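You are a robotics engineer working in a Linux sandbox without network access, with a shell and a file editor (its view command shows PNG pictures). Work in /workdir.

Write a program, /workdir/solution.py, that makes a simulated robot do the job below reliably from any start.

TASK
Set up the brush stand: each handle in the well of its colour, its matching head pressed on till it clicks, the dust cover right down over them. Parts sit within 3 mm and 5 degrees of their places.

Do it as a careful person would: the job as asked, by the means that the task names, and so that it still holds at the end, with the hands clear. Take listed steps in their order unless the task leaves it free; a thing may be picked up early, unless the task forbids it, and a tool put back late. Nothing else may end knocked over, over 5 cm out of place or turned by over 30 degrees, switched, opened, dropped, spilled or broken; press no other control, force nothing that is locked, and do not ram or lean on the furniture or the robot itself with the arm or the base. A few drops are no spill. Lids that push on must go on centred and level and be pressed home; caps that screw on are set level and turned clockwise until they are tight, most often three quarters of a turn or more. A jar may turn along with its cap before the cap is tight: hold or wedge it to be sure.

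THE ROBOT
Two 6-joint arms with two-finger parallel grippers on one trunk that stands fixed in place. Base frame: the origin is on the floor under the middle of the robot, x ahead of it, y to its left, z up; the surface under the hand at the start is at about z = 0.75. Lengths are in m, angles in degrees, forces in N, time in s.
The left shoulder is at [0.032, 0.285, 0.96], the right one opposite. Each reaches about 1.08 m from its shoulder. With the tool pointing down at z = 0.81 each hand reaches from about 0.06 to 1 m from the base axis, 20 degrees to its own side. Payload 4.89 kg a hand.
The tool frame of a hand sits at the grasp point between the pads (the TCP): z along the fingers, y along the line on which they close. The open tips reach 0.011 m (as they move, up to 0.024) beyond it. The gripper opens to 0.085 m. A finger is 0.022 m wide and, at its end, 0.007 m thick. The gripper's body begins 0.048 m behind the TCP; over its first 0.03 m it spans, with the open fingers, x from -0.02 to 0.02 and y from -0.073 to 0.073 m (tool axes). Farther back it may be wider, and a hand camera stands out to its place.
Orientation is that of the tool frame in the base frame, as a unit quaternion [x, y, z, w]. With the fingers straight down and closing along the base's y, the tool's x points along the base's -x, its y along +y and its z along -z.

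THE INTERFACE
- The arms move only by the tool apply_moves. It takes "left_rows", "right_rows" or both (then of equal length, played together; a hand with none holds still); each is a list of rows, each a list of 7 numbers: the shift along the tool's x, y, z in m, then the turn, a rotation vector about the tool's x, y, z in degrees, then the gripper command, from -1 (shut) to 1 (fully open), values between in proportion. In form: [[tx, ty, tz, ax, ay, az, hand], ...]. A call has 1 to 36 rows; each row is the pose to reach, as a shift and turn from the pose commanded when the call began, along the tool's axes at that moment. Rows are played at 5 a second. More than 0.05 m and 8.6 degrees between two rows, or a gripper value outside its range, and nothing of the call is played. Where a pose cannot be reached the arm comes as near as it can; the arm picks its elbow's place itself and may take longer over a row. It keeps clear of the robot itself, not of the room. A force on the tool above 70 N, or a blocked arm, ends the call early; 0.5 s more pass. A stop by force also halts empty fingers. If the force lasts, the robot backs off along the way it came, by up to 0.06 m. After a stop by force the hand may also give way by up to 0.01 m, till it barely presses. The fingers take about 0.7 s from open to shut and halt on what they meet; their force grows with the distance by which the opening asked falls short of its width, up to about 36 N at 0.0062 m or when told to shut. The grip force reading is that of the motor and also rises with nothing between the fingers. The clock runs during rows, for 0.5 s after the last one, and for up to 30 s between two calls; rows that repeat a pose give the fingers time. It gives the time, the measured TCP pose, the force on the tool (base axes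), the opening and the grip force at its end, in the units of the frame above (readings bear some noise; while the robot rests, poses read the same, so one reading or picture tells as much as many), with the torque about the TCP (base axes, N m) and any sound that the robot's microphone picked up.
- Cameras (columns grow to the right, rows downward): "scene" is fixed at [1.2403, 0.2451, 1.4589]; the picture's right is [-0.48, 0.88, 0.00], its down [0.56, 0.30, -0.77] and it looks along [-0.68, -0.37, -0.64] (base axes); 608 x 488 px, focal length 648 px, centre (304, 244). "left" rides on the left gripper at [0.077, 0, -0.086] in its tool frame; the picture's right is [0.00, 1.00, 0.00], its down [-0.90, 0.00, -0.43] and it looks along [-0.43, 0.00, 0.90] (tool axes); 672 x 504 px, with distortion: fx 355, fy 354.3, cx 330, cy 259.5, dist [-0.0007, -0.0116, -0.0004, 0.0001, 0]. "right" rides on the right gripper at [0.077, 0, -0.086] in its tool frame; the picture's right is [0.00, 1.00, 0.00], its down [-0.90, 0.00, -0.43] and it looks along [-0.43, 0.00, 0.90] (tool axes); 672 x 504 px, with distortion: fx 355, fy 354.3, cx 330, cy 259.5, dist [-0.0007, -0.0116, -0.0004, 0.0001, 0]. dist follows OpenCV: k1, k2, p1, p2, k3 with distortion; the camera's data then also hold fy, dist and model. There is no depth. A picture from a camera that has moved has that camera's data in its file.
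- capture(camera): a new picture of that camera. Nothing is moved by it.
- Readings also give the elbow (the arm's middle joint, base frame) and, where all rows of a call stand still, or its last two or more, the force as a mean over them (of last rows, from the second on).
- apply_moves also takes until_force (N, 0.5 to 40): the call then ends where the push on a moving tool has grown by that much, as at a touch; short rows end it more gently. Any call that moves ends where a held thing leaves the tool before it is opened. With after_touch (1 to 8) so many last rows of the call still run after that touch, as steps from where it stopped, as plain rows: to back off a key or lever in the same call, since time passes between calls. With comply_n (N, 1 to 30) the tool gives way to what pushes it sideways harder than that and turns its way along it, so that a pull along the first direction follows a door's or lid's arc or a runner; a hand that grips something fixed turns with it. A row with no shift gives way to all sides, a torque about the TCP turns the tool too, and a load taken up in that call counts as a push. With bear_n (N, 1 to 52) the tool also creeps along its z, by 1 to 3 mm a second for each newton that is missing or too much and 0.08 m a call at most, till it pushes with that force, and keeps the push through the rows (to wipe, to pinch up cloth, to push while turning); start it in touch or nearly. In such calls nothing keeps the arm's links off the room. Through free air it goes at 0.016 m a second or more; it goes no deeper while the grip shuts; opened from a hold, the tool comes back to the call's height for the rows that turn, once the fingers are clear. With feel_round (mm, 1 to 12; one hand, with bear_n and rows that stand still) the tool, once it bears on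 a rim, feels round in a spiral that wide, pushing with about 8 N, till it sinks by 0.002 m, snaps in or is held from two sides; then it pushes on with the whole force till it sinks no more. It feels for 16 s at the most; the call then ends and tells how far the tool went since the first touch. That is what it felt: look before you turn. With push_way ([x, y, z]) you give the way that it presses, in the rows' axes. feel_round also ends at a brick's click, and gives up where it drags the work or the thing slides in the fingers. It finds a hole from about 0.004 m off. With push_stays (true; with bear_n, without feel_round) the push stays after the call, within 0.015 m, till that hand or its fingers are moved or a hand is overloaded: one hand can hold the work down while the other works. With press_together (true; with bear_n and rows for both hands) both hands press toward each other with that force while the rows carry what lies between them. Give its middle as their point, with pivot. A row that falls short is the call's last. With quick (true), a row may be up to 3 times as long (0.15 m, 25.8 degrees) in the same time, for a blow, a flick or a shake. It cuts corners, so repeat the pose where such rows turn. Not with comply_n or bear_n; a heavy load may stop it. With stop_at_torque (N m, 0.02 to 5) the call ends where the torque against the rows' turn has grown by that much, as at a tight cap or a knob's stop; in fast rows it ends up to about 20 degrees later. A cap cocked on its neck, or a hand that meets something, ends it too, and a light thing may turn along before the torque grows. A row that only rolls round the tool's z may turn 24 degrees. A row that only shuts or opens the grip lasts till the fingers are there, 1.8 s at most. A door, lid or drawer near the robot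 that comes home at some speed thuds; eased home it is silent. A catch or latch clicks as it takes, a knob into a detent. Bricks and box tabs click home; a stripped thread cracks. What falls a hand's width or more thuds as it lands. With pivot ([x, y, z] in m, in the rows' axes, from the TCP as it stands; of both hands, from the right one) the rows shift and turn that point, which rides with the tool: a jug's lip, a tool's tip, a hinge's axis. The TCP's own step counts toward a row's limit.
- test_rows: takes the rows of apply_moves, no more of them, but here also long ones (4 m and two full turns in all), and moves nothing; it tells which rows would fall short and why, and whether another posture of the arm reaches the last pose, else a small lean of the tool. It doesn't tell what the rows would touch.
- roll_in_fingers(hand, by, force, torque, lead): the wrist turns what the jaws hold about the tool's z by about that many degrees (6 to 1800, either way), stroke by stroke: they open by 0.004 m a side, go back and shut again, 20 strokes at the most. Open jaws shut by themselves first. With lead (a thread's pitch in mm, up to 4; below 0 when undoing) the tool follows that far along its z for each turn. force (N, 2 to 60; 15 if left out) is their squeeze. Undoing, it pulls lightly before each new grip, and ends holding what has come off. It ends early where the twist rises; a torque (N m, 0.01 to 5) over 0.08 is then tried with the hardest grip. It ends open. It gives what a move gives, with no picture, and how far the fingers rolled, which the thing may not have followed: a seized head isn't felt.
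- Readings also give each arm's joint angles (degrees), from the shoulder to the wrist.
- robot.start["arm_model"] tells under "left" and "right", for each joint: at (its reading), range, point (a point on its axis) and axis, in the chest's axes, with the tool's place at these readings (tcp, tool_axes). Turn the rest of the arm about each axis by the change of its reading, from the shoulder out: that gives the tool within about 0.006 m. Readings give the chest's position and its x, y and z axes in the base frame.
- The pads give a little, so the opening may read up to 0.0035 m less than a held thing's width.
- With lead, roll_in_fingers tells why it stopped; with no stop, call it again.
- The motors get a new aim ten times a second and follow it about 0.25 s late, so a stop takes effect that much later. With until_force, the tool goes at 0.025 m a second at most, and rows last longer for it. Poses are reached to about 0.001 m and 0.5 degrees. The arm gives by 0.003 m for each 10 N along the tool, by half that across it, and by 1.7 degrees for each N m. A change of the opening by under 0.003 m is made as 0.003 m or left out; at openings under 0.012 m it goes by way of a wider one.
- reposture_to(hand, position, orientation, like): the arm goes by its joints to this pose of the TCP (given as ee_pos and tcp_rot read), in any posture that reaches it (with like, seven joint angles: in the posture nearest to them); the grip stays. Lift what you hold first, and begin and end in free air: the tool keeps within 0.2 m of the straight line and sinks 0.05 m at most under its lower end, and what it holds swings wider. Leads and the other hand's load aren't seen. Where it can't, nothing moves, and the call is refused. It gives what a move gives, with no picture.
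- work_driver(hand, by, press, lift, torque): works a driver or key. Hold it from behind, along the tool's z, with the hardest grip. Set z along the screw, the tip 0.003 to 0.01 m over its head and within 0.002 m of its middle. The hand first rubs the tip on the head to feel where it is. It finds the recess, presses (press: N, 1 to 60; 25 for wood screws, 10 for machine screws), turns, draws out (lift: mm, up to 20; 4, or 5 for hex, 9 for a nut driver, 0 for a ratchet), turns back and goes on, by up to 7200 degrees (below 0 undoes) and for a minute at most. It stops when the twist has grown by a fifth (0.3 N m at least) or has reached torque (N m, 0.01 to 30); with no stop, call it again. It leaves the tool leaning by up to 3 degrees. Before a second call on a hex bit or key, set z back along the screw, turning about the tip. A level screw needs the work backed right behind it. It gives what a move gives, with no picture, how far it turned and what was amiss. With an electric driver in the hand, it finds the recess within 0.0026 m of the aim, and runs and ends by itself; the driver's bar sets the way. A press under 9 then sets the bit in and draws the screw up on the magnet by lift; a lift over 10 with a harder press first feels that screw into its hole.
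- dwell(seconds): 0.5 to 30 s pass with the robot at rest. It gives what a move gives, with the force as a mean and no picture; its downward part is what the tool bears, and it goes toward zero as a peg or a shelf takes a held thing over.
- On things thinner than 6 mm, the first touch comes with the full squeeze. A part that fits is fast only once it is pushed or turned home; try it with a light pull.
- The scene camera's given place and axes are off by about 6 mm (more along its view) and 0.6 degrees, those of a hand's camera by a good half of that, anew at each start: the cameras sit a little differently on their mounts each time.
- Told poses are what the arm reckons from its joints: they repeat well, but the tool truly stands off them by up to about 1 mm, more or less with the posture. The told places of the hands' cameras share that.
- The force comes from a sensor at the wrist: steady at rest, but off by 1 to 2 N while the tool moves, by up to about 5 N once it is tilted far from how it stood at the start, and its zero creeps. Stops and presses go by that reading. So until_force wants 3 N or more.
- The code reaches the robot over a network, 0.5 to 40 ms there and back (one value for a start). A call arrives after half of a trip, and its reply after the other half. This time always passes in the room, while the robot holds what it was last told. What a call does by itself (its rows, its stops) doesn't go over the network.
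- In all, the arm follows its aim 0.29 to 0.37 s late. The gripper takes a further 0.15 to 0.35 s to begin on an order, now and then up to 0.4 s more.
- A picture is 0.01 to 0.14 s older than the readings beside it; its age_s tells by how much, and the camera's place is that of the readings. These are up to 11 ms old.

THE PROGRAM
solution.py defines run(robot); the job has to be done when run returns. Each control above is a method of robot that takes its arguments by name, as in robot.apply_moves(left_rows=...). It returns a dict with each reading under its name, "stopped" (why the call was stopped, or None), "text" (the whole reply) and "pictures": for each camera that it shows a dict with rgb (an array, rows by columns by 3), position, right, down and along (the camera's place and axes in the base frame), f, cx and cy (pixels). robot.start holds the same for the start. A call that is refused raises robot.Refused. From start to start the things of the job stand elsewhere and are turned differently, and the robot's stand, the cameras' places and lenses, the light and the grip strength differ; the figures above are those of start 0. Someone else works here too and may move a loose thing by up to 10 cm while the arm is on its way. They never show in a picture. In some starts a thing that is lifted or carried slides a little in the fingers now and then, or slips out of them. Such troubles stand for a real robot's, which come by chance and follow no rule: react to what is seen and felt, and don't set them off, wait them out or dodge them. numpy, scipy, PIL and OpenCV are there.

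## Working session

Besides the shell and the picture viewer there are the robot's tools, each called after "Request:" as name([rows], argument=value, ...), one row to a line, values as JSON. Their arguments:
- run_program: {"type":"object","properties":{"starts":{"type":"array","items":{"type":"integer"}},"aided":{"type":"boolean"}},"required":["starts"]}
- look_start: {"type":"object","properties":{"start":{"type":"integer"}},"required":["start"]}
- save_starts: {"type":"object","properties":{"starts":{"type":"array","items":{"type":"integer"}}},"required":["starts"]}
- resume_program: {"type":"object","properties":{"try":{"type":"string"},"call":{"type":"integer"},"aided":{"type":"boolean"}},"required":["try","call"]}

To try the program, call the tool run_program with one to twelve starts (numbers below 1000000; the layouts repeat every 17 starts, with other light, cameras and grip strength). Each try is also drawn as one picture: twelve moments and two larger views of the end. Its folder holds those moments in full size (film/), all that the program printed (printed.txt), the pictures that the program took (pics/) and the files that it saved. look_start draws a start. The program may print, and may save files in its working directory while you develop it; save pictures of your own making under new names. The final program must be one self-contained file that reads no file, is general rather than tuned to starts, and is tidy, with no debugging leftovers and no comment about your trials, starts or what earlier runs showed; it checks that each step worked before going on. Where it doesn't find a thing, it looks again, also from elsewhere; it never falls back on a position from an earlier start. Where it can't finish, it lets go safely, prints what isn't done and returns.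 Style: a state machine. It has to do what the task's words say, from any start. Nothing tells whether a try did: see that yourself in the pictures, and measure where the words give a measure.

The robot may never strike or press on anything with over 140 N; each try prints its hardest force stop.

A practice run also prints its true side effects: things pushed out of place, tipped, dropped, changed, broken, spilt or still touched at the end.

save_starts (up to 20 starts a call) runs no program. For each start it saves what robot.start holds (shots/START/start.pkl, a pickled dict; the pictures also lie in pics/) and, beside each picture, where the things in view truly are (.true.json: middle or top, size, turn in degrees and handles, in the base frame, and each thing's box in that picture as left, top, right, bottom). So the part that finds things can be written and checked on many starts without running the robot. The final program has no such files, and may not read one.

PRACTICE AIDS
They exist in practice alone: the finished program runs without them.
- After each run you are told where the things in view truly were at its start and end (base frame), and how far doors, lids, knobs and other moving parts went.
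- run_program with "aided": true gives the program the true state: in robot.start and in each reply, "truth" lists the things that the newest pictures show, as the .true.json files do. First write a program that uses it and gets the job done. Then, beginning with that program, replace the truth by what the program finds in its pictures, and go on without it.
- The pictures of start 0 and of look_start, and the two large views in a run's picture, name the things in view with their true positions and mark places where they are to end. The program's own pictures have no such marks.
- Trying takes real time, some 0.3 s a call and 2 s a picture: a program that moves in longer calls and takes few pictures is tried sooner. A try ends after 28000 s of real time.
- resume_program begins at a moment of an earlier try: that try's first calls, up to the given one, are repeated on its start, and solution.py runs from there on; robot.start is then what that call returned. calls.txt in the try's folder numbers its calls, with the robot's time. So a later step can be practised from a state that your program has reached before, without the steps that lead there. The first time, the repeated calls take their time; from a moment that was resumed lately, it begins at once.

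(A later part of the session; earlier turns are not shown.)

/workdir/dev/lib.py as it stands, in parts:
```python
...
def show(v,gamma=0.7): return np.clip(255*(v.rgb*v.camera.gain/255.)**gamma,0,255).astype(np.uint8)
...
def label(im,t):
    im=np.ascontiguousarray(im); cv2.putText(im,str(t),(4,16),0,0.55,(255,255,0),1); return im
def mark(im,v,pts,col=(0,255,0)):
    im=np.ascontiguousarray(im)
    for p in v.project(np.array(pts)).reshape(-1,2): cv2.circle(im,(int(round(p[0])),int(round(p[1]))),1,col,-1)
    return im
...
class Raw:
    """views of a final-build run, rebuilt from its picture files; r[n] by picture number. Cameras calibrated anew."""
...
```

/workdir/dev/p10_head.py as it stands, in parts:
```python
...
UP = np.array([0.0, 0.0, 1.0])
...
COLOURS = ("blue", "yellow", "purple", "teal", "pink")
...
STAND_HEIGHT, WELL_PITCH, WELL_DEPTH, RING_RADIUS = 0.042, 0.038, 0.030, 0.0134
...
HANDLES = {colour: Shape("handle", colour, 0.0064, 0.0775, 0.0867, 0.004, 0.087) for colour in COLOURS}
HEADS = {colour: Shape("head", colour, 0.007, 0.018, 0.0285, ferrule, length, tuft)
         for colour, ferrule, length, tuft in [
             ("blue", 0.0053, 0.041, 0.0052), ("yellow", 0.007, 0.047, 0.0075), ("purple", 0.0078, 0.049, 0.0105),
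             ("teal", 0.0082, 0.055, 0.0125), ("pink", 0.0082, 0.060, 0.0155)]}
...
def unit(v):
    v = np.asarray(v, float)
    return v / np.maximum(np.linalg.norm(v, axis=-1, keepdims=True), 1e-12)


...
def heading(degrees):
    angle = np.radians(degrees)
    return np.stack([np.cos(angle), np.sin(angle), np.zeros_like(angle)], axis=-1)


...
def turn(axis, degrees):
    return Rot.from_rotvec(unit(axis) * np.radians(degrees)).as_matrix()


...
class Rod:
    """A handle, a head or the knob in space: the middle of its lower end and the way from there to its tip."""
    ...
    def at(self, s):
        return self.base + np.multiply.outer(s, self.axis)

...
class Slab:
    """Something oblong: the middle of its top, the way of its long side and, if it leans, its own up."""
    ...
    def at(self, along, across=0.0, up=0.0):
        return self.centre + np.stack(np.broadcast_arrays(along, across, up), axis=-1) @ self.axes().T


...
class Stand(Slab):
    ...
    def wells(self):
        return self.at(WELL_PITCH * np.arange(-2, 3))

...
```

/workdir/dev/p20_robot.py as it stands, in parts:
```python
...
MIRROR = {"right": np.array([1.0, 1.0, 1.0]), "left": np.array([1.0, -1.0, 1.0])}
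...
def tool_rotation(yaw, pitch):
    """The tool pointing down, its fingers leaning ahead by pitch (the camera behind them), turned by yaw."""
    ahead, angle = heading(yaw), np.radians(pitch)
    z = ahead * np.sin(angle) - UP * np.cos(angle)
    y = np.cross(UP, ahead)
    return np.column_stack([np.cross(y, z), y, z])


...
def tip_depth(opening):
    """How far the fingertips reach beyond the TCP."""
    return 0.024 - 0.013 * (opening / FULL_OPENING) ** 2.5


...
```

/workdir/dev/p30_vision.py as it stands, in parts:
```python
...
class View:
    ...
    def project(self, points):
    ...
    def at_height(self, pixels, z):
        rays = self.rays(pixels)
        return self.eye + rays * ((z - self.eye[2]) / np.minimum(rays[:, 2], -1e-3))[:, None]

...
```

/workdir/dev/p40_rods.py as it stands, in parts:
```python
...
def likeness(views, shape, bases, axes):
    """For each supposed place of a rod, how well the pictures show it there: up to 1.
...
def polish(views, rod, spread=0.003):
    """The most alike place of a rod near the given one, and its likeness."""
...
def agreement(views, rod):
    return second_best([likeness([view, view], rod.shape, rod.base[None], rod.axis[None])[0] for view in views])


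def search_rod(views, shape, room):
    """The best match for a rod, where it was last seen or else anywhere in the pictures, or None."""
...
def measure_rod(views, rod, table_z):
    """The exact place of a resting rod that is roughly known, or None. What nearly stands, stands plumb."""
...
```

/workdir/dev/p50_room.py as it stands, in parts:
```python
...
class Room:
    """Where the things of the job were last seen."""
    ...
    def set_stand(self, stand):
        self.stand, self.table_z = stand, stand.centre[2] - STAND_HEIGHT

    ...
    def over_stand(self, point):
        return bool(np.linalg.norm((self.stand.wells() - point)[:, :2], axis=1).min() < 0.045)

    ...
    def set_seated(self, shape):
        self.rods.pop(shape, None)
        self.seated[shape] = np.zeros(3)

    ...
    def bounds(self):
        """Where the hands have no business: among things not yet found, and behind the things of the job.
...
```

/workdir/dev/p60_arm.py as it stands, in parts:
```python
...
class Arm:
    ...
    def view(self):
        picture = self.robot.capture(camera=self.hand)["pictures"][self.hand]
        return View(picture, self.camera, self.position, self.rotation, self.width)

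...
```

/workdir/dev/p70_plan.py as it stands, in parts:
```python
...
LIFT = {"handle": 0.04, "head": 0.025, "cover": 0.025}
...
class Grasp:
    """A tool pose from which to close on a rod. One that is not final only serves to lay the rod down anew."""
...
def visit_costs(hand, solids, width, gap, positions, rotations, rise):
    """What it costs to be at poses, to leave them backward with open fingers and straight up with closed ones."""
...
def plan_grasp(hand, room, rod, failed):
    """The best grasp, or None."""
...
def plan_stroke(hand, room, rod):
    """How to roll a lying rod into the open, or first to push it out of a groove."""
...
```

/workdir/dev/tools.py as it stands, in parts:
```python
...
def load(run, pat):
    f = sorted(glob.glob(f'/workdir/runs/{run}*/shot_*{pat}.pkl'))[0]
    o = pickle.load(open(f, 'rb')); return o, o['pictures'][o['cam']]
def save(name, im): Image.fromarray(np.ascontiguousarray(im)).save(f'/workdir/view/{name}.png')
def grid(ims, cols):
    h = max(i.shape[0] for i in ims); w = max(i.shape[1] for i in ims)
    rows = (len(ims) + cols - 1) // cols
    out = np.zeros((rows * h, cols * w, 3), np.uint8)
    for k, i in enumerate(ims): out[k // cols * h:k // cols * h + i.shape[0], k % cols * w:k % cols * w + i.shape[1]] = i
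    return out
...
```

View /workdir/view/a.png

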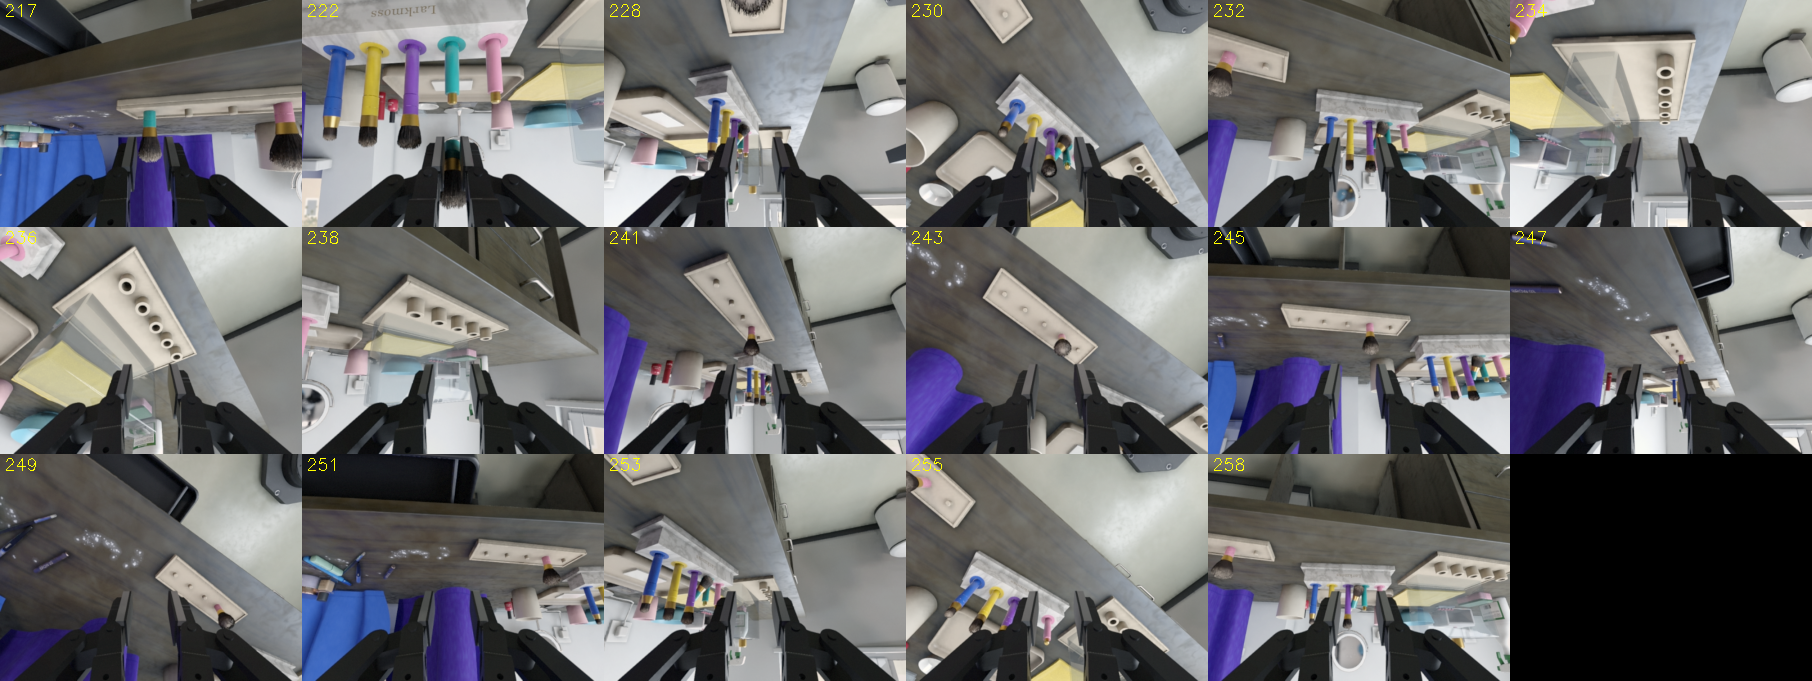

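```bash
cd /workdir/dev; cp p40_rods.py /tmp/p40_before.py; cat > t_ud2.py <<'EOF'
from lib import *
import time
r=Raw('039_start6023')
def old(view, pixel, shape, room): return _old(view,pixel,shape,room)
_old=resting_guesses
def new(view, pixel, shape, room):
    bases, axes, table_z, high = [], [], room.table_z, STAND_HEIGHT + shape.radius
    heights = [shape.radius + 0.001, 0.016, 0.027] + [high] * room.over_stand(view.at_height(pixel, table_z + high)[0])
    b,a=_old(view,pixel,shape,room)
    if shape.kind!='head': return b,a
    B=[];A=[]
    for floor,rise,yaw in itertools.product((0.0,STAND_HEIGHT),(-50,-70),range(0,360,30)):
        ax=heading(float(yaw))*np.cos(np.radians(rise))+UP*np.sin(np.radians(rise))
        h=table_z+floor+shape.tuft_radius-(shape.length-shape.tuft_radius-shape.body_end/2)*ax[2]
        m=view.at_height(pixel,h)[0]
        B.append(m-ax*shape.body_end/2);A.append(ax)
    return np.concatenate([b,B]),np.concatenate([a,A])
room=Room(); room.set_stand(r.stand)
for c in COLOURS: room.set_seated(HANDLES[c])
for c in ('blue','yellow','purple'): room.set_seated(HEADS[c])
sh=HEADS['teal']
ns=list(r.files)
near=[n for n in ns if n>222]
groups=[]
for i in range(len(near)-2):
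    vs=[r[n] for n in near[i:i+3]]
    ok=[np.linalg.norm(v.project((r.stand.centre+.02*UP)[None])[0]-[330,230])<170 and np.linalg.norm(v.eye-r.stand.centre)<.4 for v in vs]
    if all(ok) and (not groups or groups[-1][-1]<near[i]): groups.append(near[i:i+3])
print(groups)
for g in groups:
    vs=[r[n] for n in g]
    out=[]
    for f in (old,new):
        globals()['resting_guesses']=f
        t=time.time(); rod=search_rod(vs,sh,room); m=rod and measure_rod(vs,rod,room.table_z)
        out.append((rod and (np.round(rod.base*1000),np.round(rod.axis,2), round(float(likeness(vs,sh,rod.base[None],rod.axis[None])[0]),2)), m and (np.round(m.base*1000),np.round(m.axis,2)), round(time.time()-t,1)))
    print(g,out)
EOF
OMP_NUM_THREADS=1 python3 t_ud2.py
```

```text
[[228, 230, 232], [253, 255, 258], [281, 283, 285], [287, 290, 292], [294, 296, 298], [319, 321, 323], [325, 327, 329], [331, 334, 336], [358, 360, 362], [383, 385, 387], [389, 391, 393], [417, 419, 421], [442, 444, 446], [469, 471, 473], [475, 477, 479], [481, 483, 485], [506, 508, 510], [533, 535, 537], [539, 541, 543], [545, 547, 549], [570, 572, 574], [597, 599, 601], [603, 605, 607], [609, 611, 613], [634, 636, 638], [658, 661, 663], [665, 667, 669], [671, 673, 675], [698, 700, 702], [722, 724, 726], [728, 730, 732]]
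[228, 230, 232] [(None, None, 0.4), (None, None, 0.1)]
[253, 255, 258] [(None, None, 0.1), (None, None, 0.0)]
[281, 283, 285] [(None, None, 0.5), (None, None, 0.2)]
[287, 290, 292] [(None, None, 0.4), (None, None, 0.1)]
[294, 296, 298] [(None, None, 0.5), (None, None, 0.2)]
[319, 321, 323] [(None, None, 0.4), (None, None, 0.2)]
[325, 327, 329] [(None, None, 0.5), (None, None, 0.2)]
[331, 334, 336] [(None, None, 0.5), (None, None, 0.2)]
[358, 360, 362] [(None, None, 0.4), (None, None, 0.1)]
[383, 385, 387] [(None, None, 0.5), (None, None, 0.3)]
[389, 391, 393] [(None, None, 0.5), (None, None, 0.2)]
[417, 419, 421] [(None, None, 0.5), (None, None, 0.2)]
[442, 444, 446] [(None, None, 0.3), (None, None, 0.1)]
[469, 471, 473] [(None, None, 0.4), (None, None, 0.2)]
[475, 477, 479] [(None, None, 0.4), (None, None, 0.2)]
[481, 483, 485] [(None, None, 0.4), (None, None, 0.2)]
[506, 508, 510] [(None, None, 0.1), (None, None, 0.0)]
[533, 535, 537] [(None, None, 0.4), (None, None, 0.2)]
[539, 541, 543] [(None, None, 0.4), (None, None, 0.1)]
[545, 547, 549] [(None, None, 0.4), (None, None, 0.2)]
[570, 572, 574] [(None, None, 0.4), (None, None, 0.1)]
[597, 599, 601] [(None, None, 0.4), (None, None, 0.2)]
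[603, 605, 607] [(None, None, 0.5), (None, None, 0.2)]
[609, 611, 613] [(None, None, 0.6), (None, None, 0.3)]
[634, 636, 638] [(None, None, 0.4), (None, None, 0.1)]
[658, 661, 663] [(None, None, 0.4), (None, None, 0.1)]
[665, 667, 669] [(None, None, 0.6), (None, None, 0.3)]
[671, 673, 675] [(None, None, 0.5), (None, None, 0.3)]
[698, 700, 702] [(None, None, 0.3), (None, None, 0.1)]
[722, 724, 726] [(None, None, 0.5), (None, None, 0.2)]
[728, 730, 732] [(None, None, 0.5), (None, None, 0.2)]
```

```bash
cd /workdir/dev; sed -n 1,153p p30_vision.py | grep -n "def blobs" -A14; cat > t_ud3.py <<'EOF'
from lib import *
r=Raw('039_start6023')
sh=HEADS['teal']
ns=[228,230,232,281,283,285,287,290,292,294,296,298,722,724,726,728]
vs=[r[n] for n in (722,724,726)]
best=None
rng=np.random.default_rng(0)
mid=np.array([.794,-.104,.817])
res=[]
for k in range(40):
    ax=unit(-UP+rng.normal(0,.3,3)); b=mid-ax*.0275+rng.normal(0,.002,3)
    rod,sc=polish(vs,Rod(sh,b,ax)); res.append((sc,rod))
res.sort(key=lambda x:-x[0])
for sc,rod in res[:4]: print(round(sc,2),rod.base*1000,rod.axis,agreement(vs,rod))
rod=res[0][1]; m=measure_rod(vs,rod,.75); print(m and (m.base*1000,m.axis)); rod=m or rod
print(r.stand.wells()*1000)
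ims=[]
for n in ns:
    v=r[n]; p=v.project(rod.at(.02)[None])[0]; im=mark(show(v),v,rod.at(np.linspace(0,.055,6)))
    x,y=int(p[0]),int(p[1]); im=cv2.copyMakeBorder(im,60,60,60,60,0)[y:y+120,x:x+120]
    ims.append(label(cv2.resize(im,(300,300),interpolation=cv2.INTER_CUBIC),f'{n} {likeness([v,v],sh,rod.base[None],rod.axis[None])[0]:.2f}'))
save('a',grid(ims,6))
pickle.dump((rod.base,rod.axis),open('/tmp/ud.pkl','wb'))
EOF
OMP_NUM_THREADS=1 python3 t_ud3.py
```

```text
91:    def blobs(self, colour, least_area):
92-        count, _, stats, centres = cv2.connectedComponentsWithStats((self.mask(colour) > 0.5).astype(np.uint8))
93-        return [(centres[k], stats[k, cv2.CC_STAT_AREA]) for k in range(1, count)
94-                if stats[k, cv2.CC_STAT_AREA] >= least_area]
95-
96-
97-def ramp(x, low, high):
98-    return np.clip((x - low) / (high - low), 0, 1)
99-
100-
101-def sample(image, pixels):
102-    """The image's values at pixels (any shape), 0 outside."""
103-    flat = np.asarray(pixels, np.float32).reshape(-1, 2)
104-    padded = np.concatenate([flat, np.zeros((-len(flat) % 512, 2), np.float32)]).reshape(-1, 512, 2)
105-    values = cv2.remap(image, padded, None, cv2.INTER_LINEAR, borderMode=cv2.BORDER_CONSTANT)
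0.47 [ 803.68 -104.87  846.07] [-0.28 -0.02 -0.96] 0.3914003296413492
0.47 [ 802.49 -105.57  846.87] [-0.24 -0.   -0.97] 0.40436574853564694
0.46 [ 804.48 -109.32  844.58] [-0.32  0.15 -0.93] 0.40863476473524213
0.46 [ 803.94 -109.47  845.11] [-0.3   0.15 -0.94] 0.4170234989203921
(array([ 806.75, -108.14,  842.49]), array([-0.42,  0.2 , -0.89]))
[[ 807.43 -197.02  792.25]
 [ 803.83 -159.19  792.25]
 [ 800.23 -121.36  792.25]
 [ 796.63  -83.54  792.25]
 [ 793.03  -45.71  792.25]]
```

View /workdir/view/a.png

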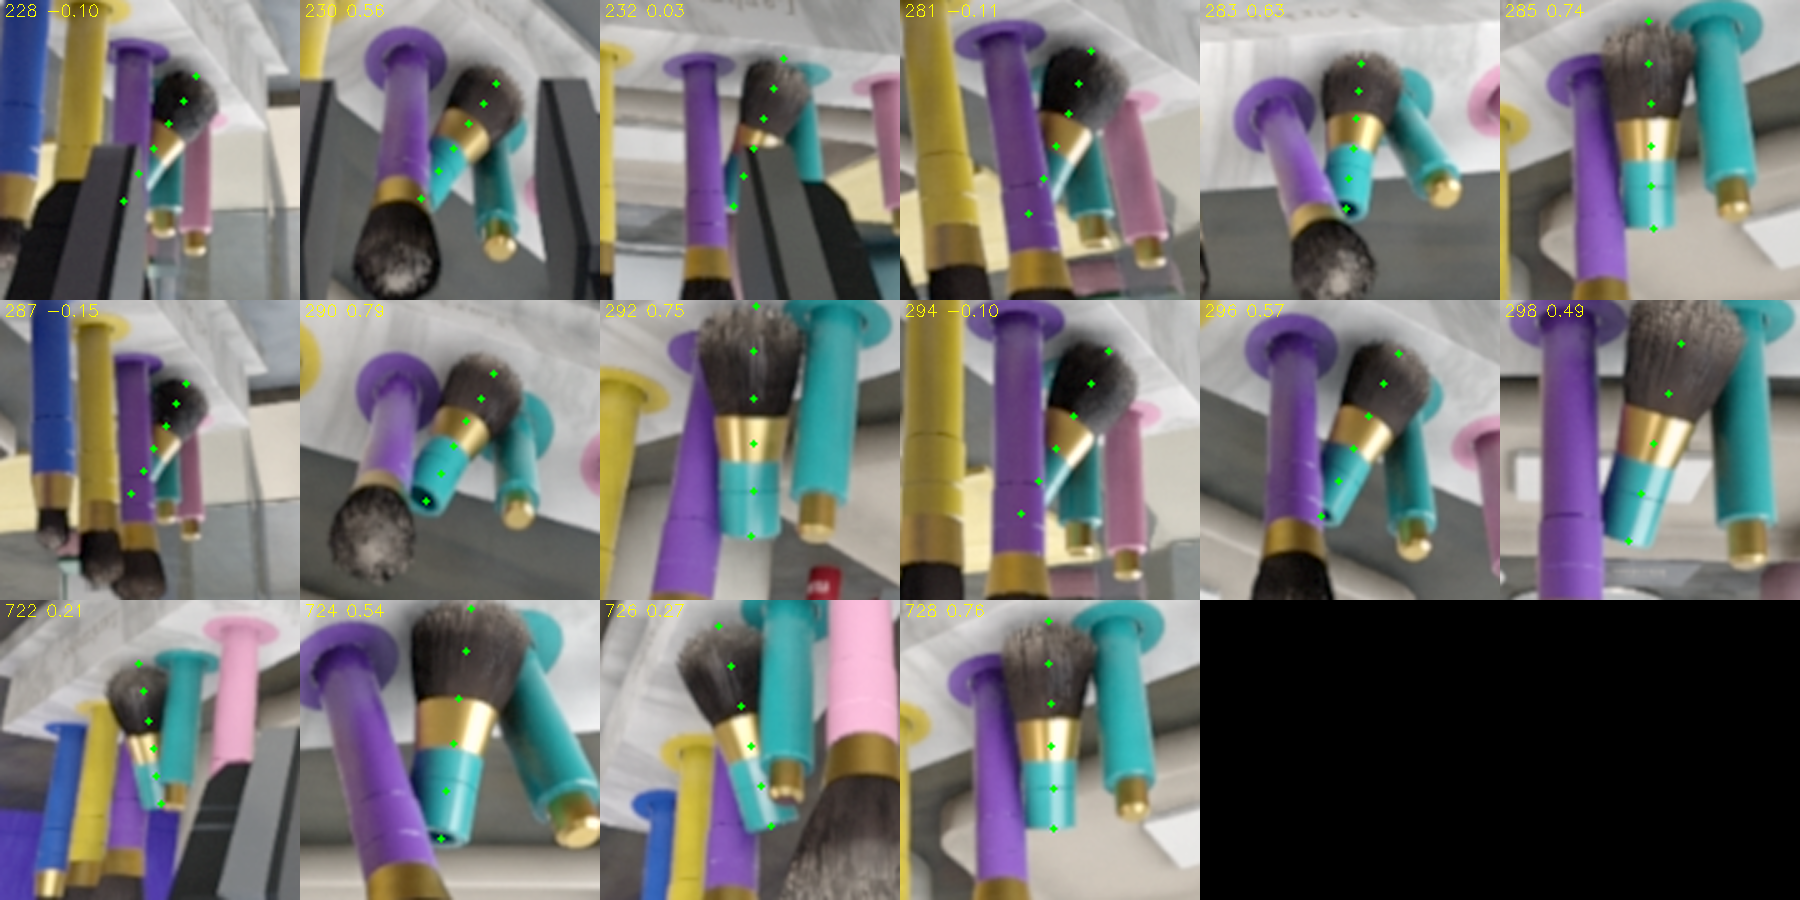

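```bash
cd /workdir/dev; cat > t_ud4.py <<'EOF'
from lib import *
r=Raw('039_start6023')
sh=HEADS['teal']
room=Room(); room.set_stand(r.stand)
for c in COLOURS: room.set_seated(HANDLES[c])
for c in ('blue','yellow','purple','pink'): room.set_seated(HEADS[c])
room.cover=Slab(np.array([.84,.16,.928]),95.)
room.cups={HANDLES[c]:np.array([.75,.08+.04*k,.758]) for k,c in enumerate(COLOURS)}
rod=Rod(sh,*pickle.load(open('/tmp/ud.pkl','rb')))
vs=[r[n] for n in (283,285,290,292,728)]
rod=measure_rod(vs,rod,.75); print(rod.base*1000,rod.axis,rod.at(sh.length-sh.tuft_radius)*1000)
pickle.dump((rod.base,rod.axis),open('/tmp/ud2.pkl','wb'))
room.rods[sh]=rod
for hand in MIRROR:
    t=time.time(); g=plan_grasp(hand,room,rod,[]); print(hand,g and (g.position*1000,g.rotation[:,2],g.rotation[:,1],g.width,g.cost,g.final),time.time()-t)
    s=plan_stroke(hand,room,rod); print(' stroke',s.cost)
def ball(rod):
    shape=rod.shape; c=rod.at(shape.length-shape.tuft_radius); w=2*shape.tuft_radius
    for yaw,pitch,roll,bite,up in itertools.product(range(-90,91,15),(0,20,40,55,70),(0,-30,30,-60,60,90),(0.006,0.003,0.001),(0,.004,.008)):
        R=tool_rotation(yaw,pitch)@turn([0,0,1],roll)
        x=R[:,0]*np.sign(R[2,0]+1e-6)
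        yield Grasp(c+up*x+(bite-tip_depth(w))*R[:,2],R,w,0.0,0.002),(yaw,pitch,roll,bite,up)
gs=list(ball(rod)); print(len(gs))
solids=room.solids(sh)+room.bounds()
for hand in MIRROR:
    t=time.time()
    costs=visit_costs(hand,solids,gs[0][0].width,0.002,np.array([g.position for g,_ in gs]),np.array([g.rotation for g,_ in gs]),LIFT['head'])
    o=np.argsort(costs)[:14]; print(hand,np.isfinite(costs).sum(),[(gs[k][1],round(float(costs[k]),2)) for k in o if np.isfinite(costs[k])],time.time()-t)
EOF
OMP_NUM_THREADS=1 python3 t_ud4.py; sed -n 1,96p p20_robot.py | grep -n "def tool_rotation" -A8; grep -n "def tip_depth" -A6 p20_robot.py
```

```text
[ 806.72 -108.87  842.4 ] [-0.4  0.2 -0.9] [ 789.92 -100.38  804.29]
right None 1.1777362823486328
 stroke inf
left None 0.8730738162994385
 stroke inf
3510
right 0 [] 5.963273763656616
left 0 [] 4.26249885559082
15:def tool_rotation(yaw, pitch):
16-    """The tool pointing down, its fingers leaning ahead by pitch (the camera behind them), turned by yaw."""
17-    ahead, angle = heading(yaw), np.radians(pitch)
18-    z = ahead * np.sin(angle) - UP * np.cos(angle)
19-    y = np.cross(UP, ahead)
20-    return np.column_stack([np.cross(y, z), y, z])
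21-
22-
23-def posture(hand, positions, rotations):
61:def tip_depth(opening):
62-    """How far the fingertips reach beyond the TCP."""
63-    return 0.024 - 0.013 * (opening / FULL_OPENING) ** 2.5
64-
65-
66-def finger_boxes(opening):
67-    """Pad, fingertip, finger and link of each side as boxes (two opposite corners) in the tool frame."""
```

```bash
cd /workdir; cmp solution.py dev/final_038.py.txt && cmp dev/p40_rods.py /tmp/p40_before.py && echo unchanged
```

```text
unchanged
```

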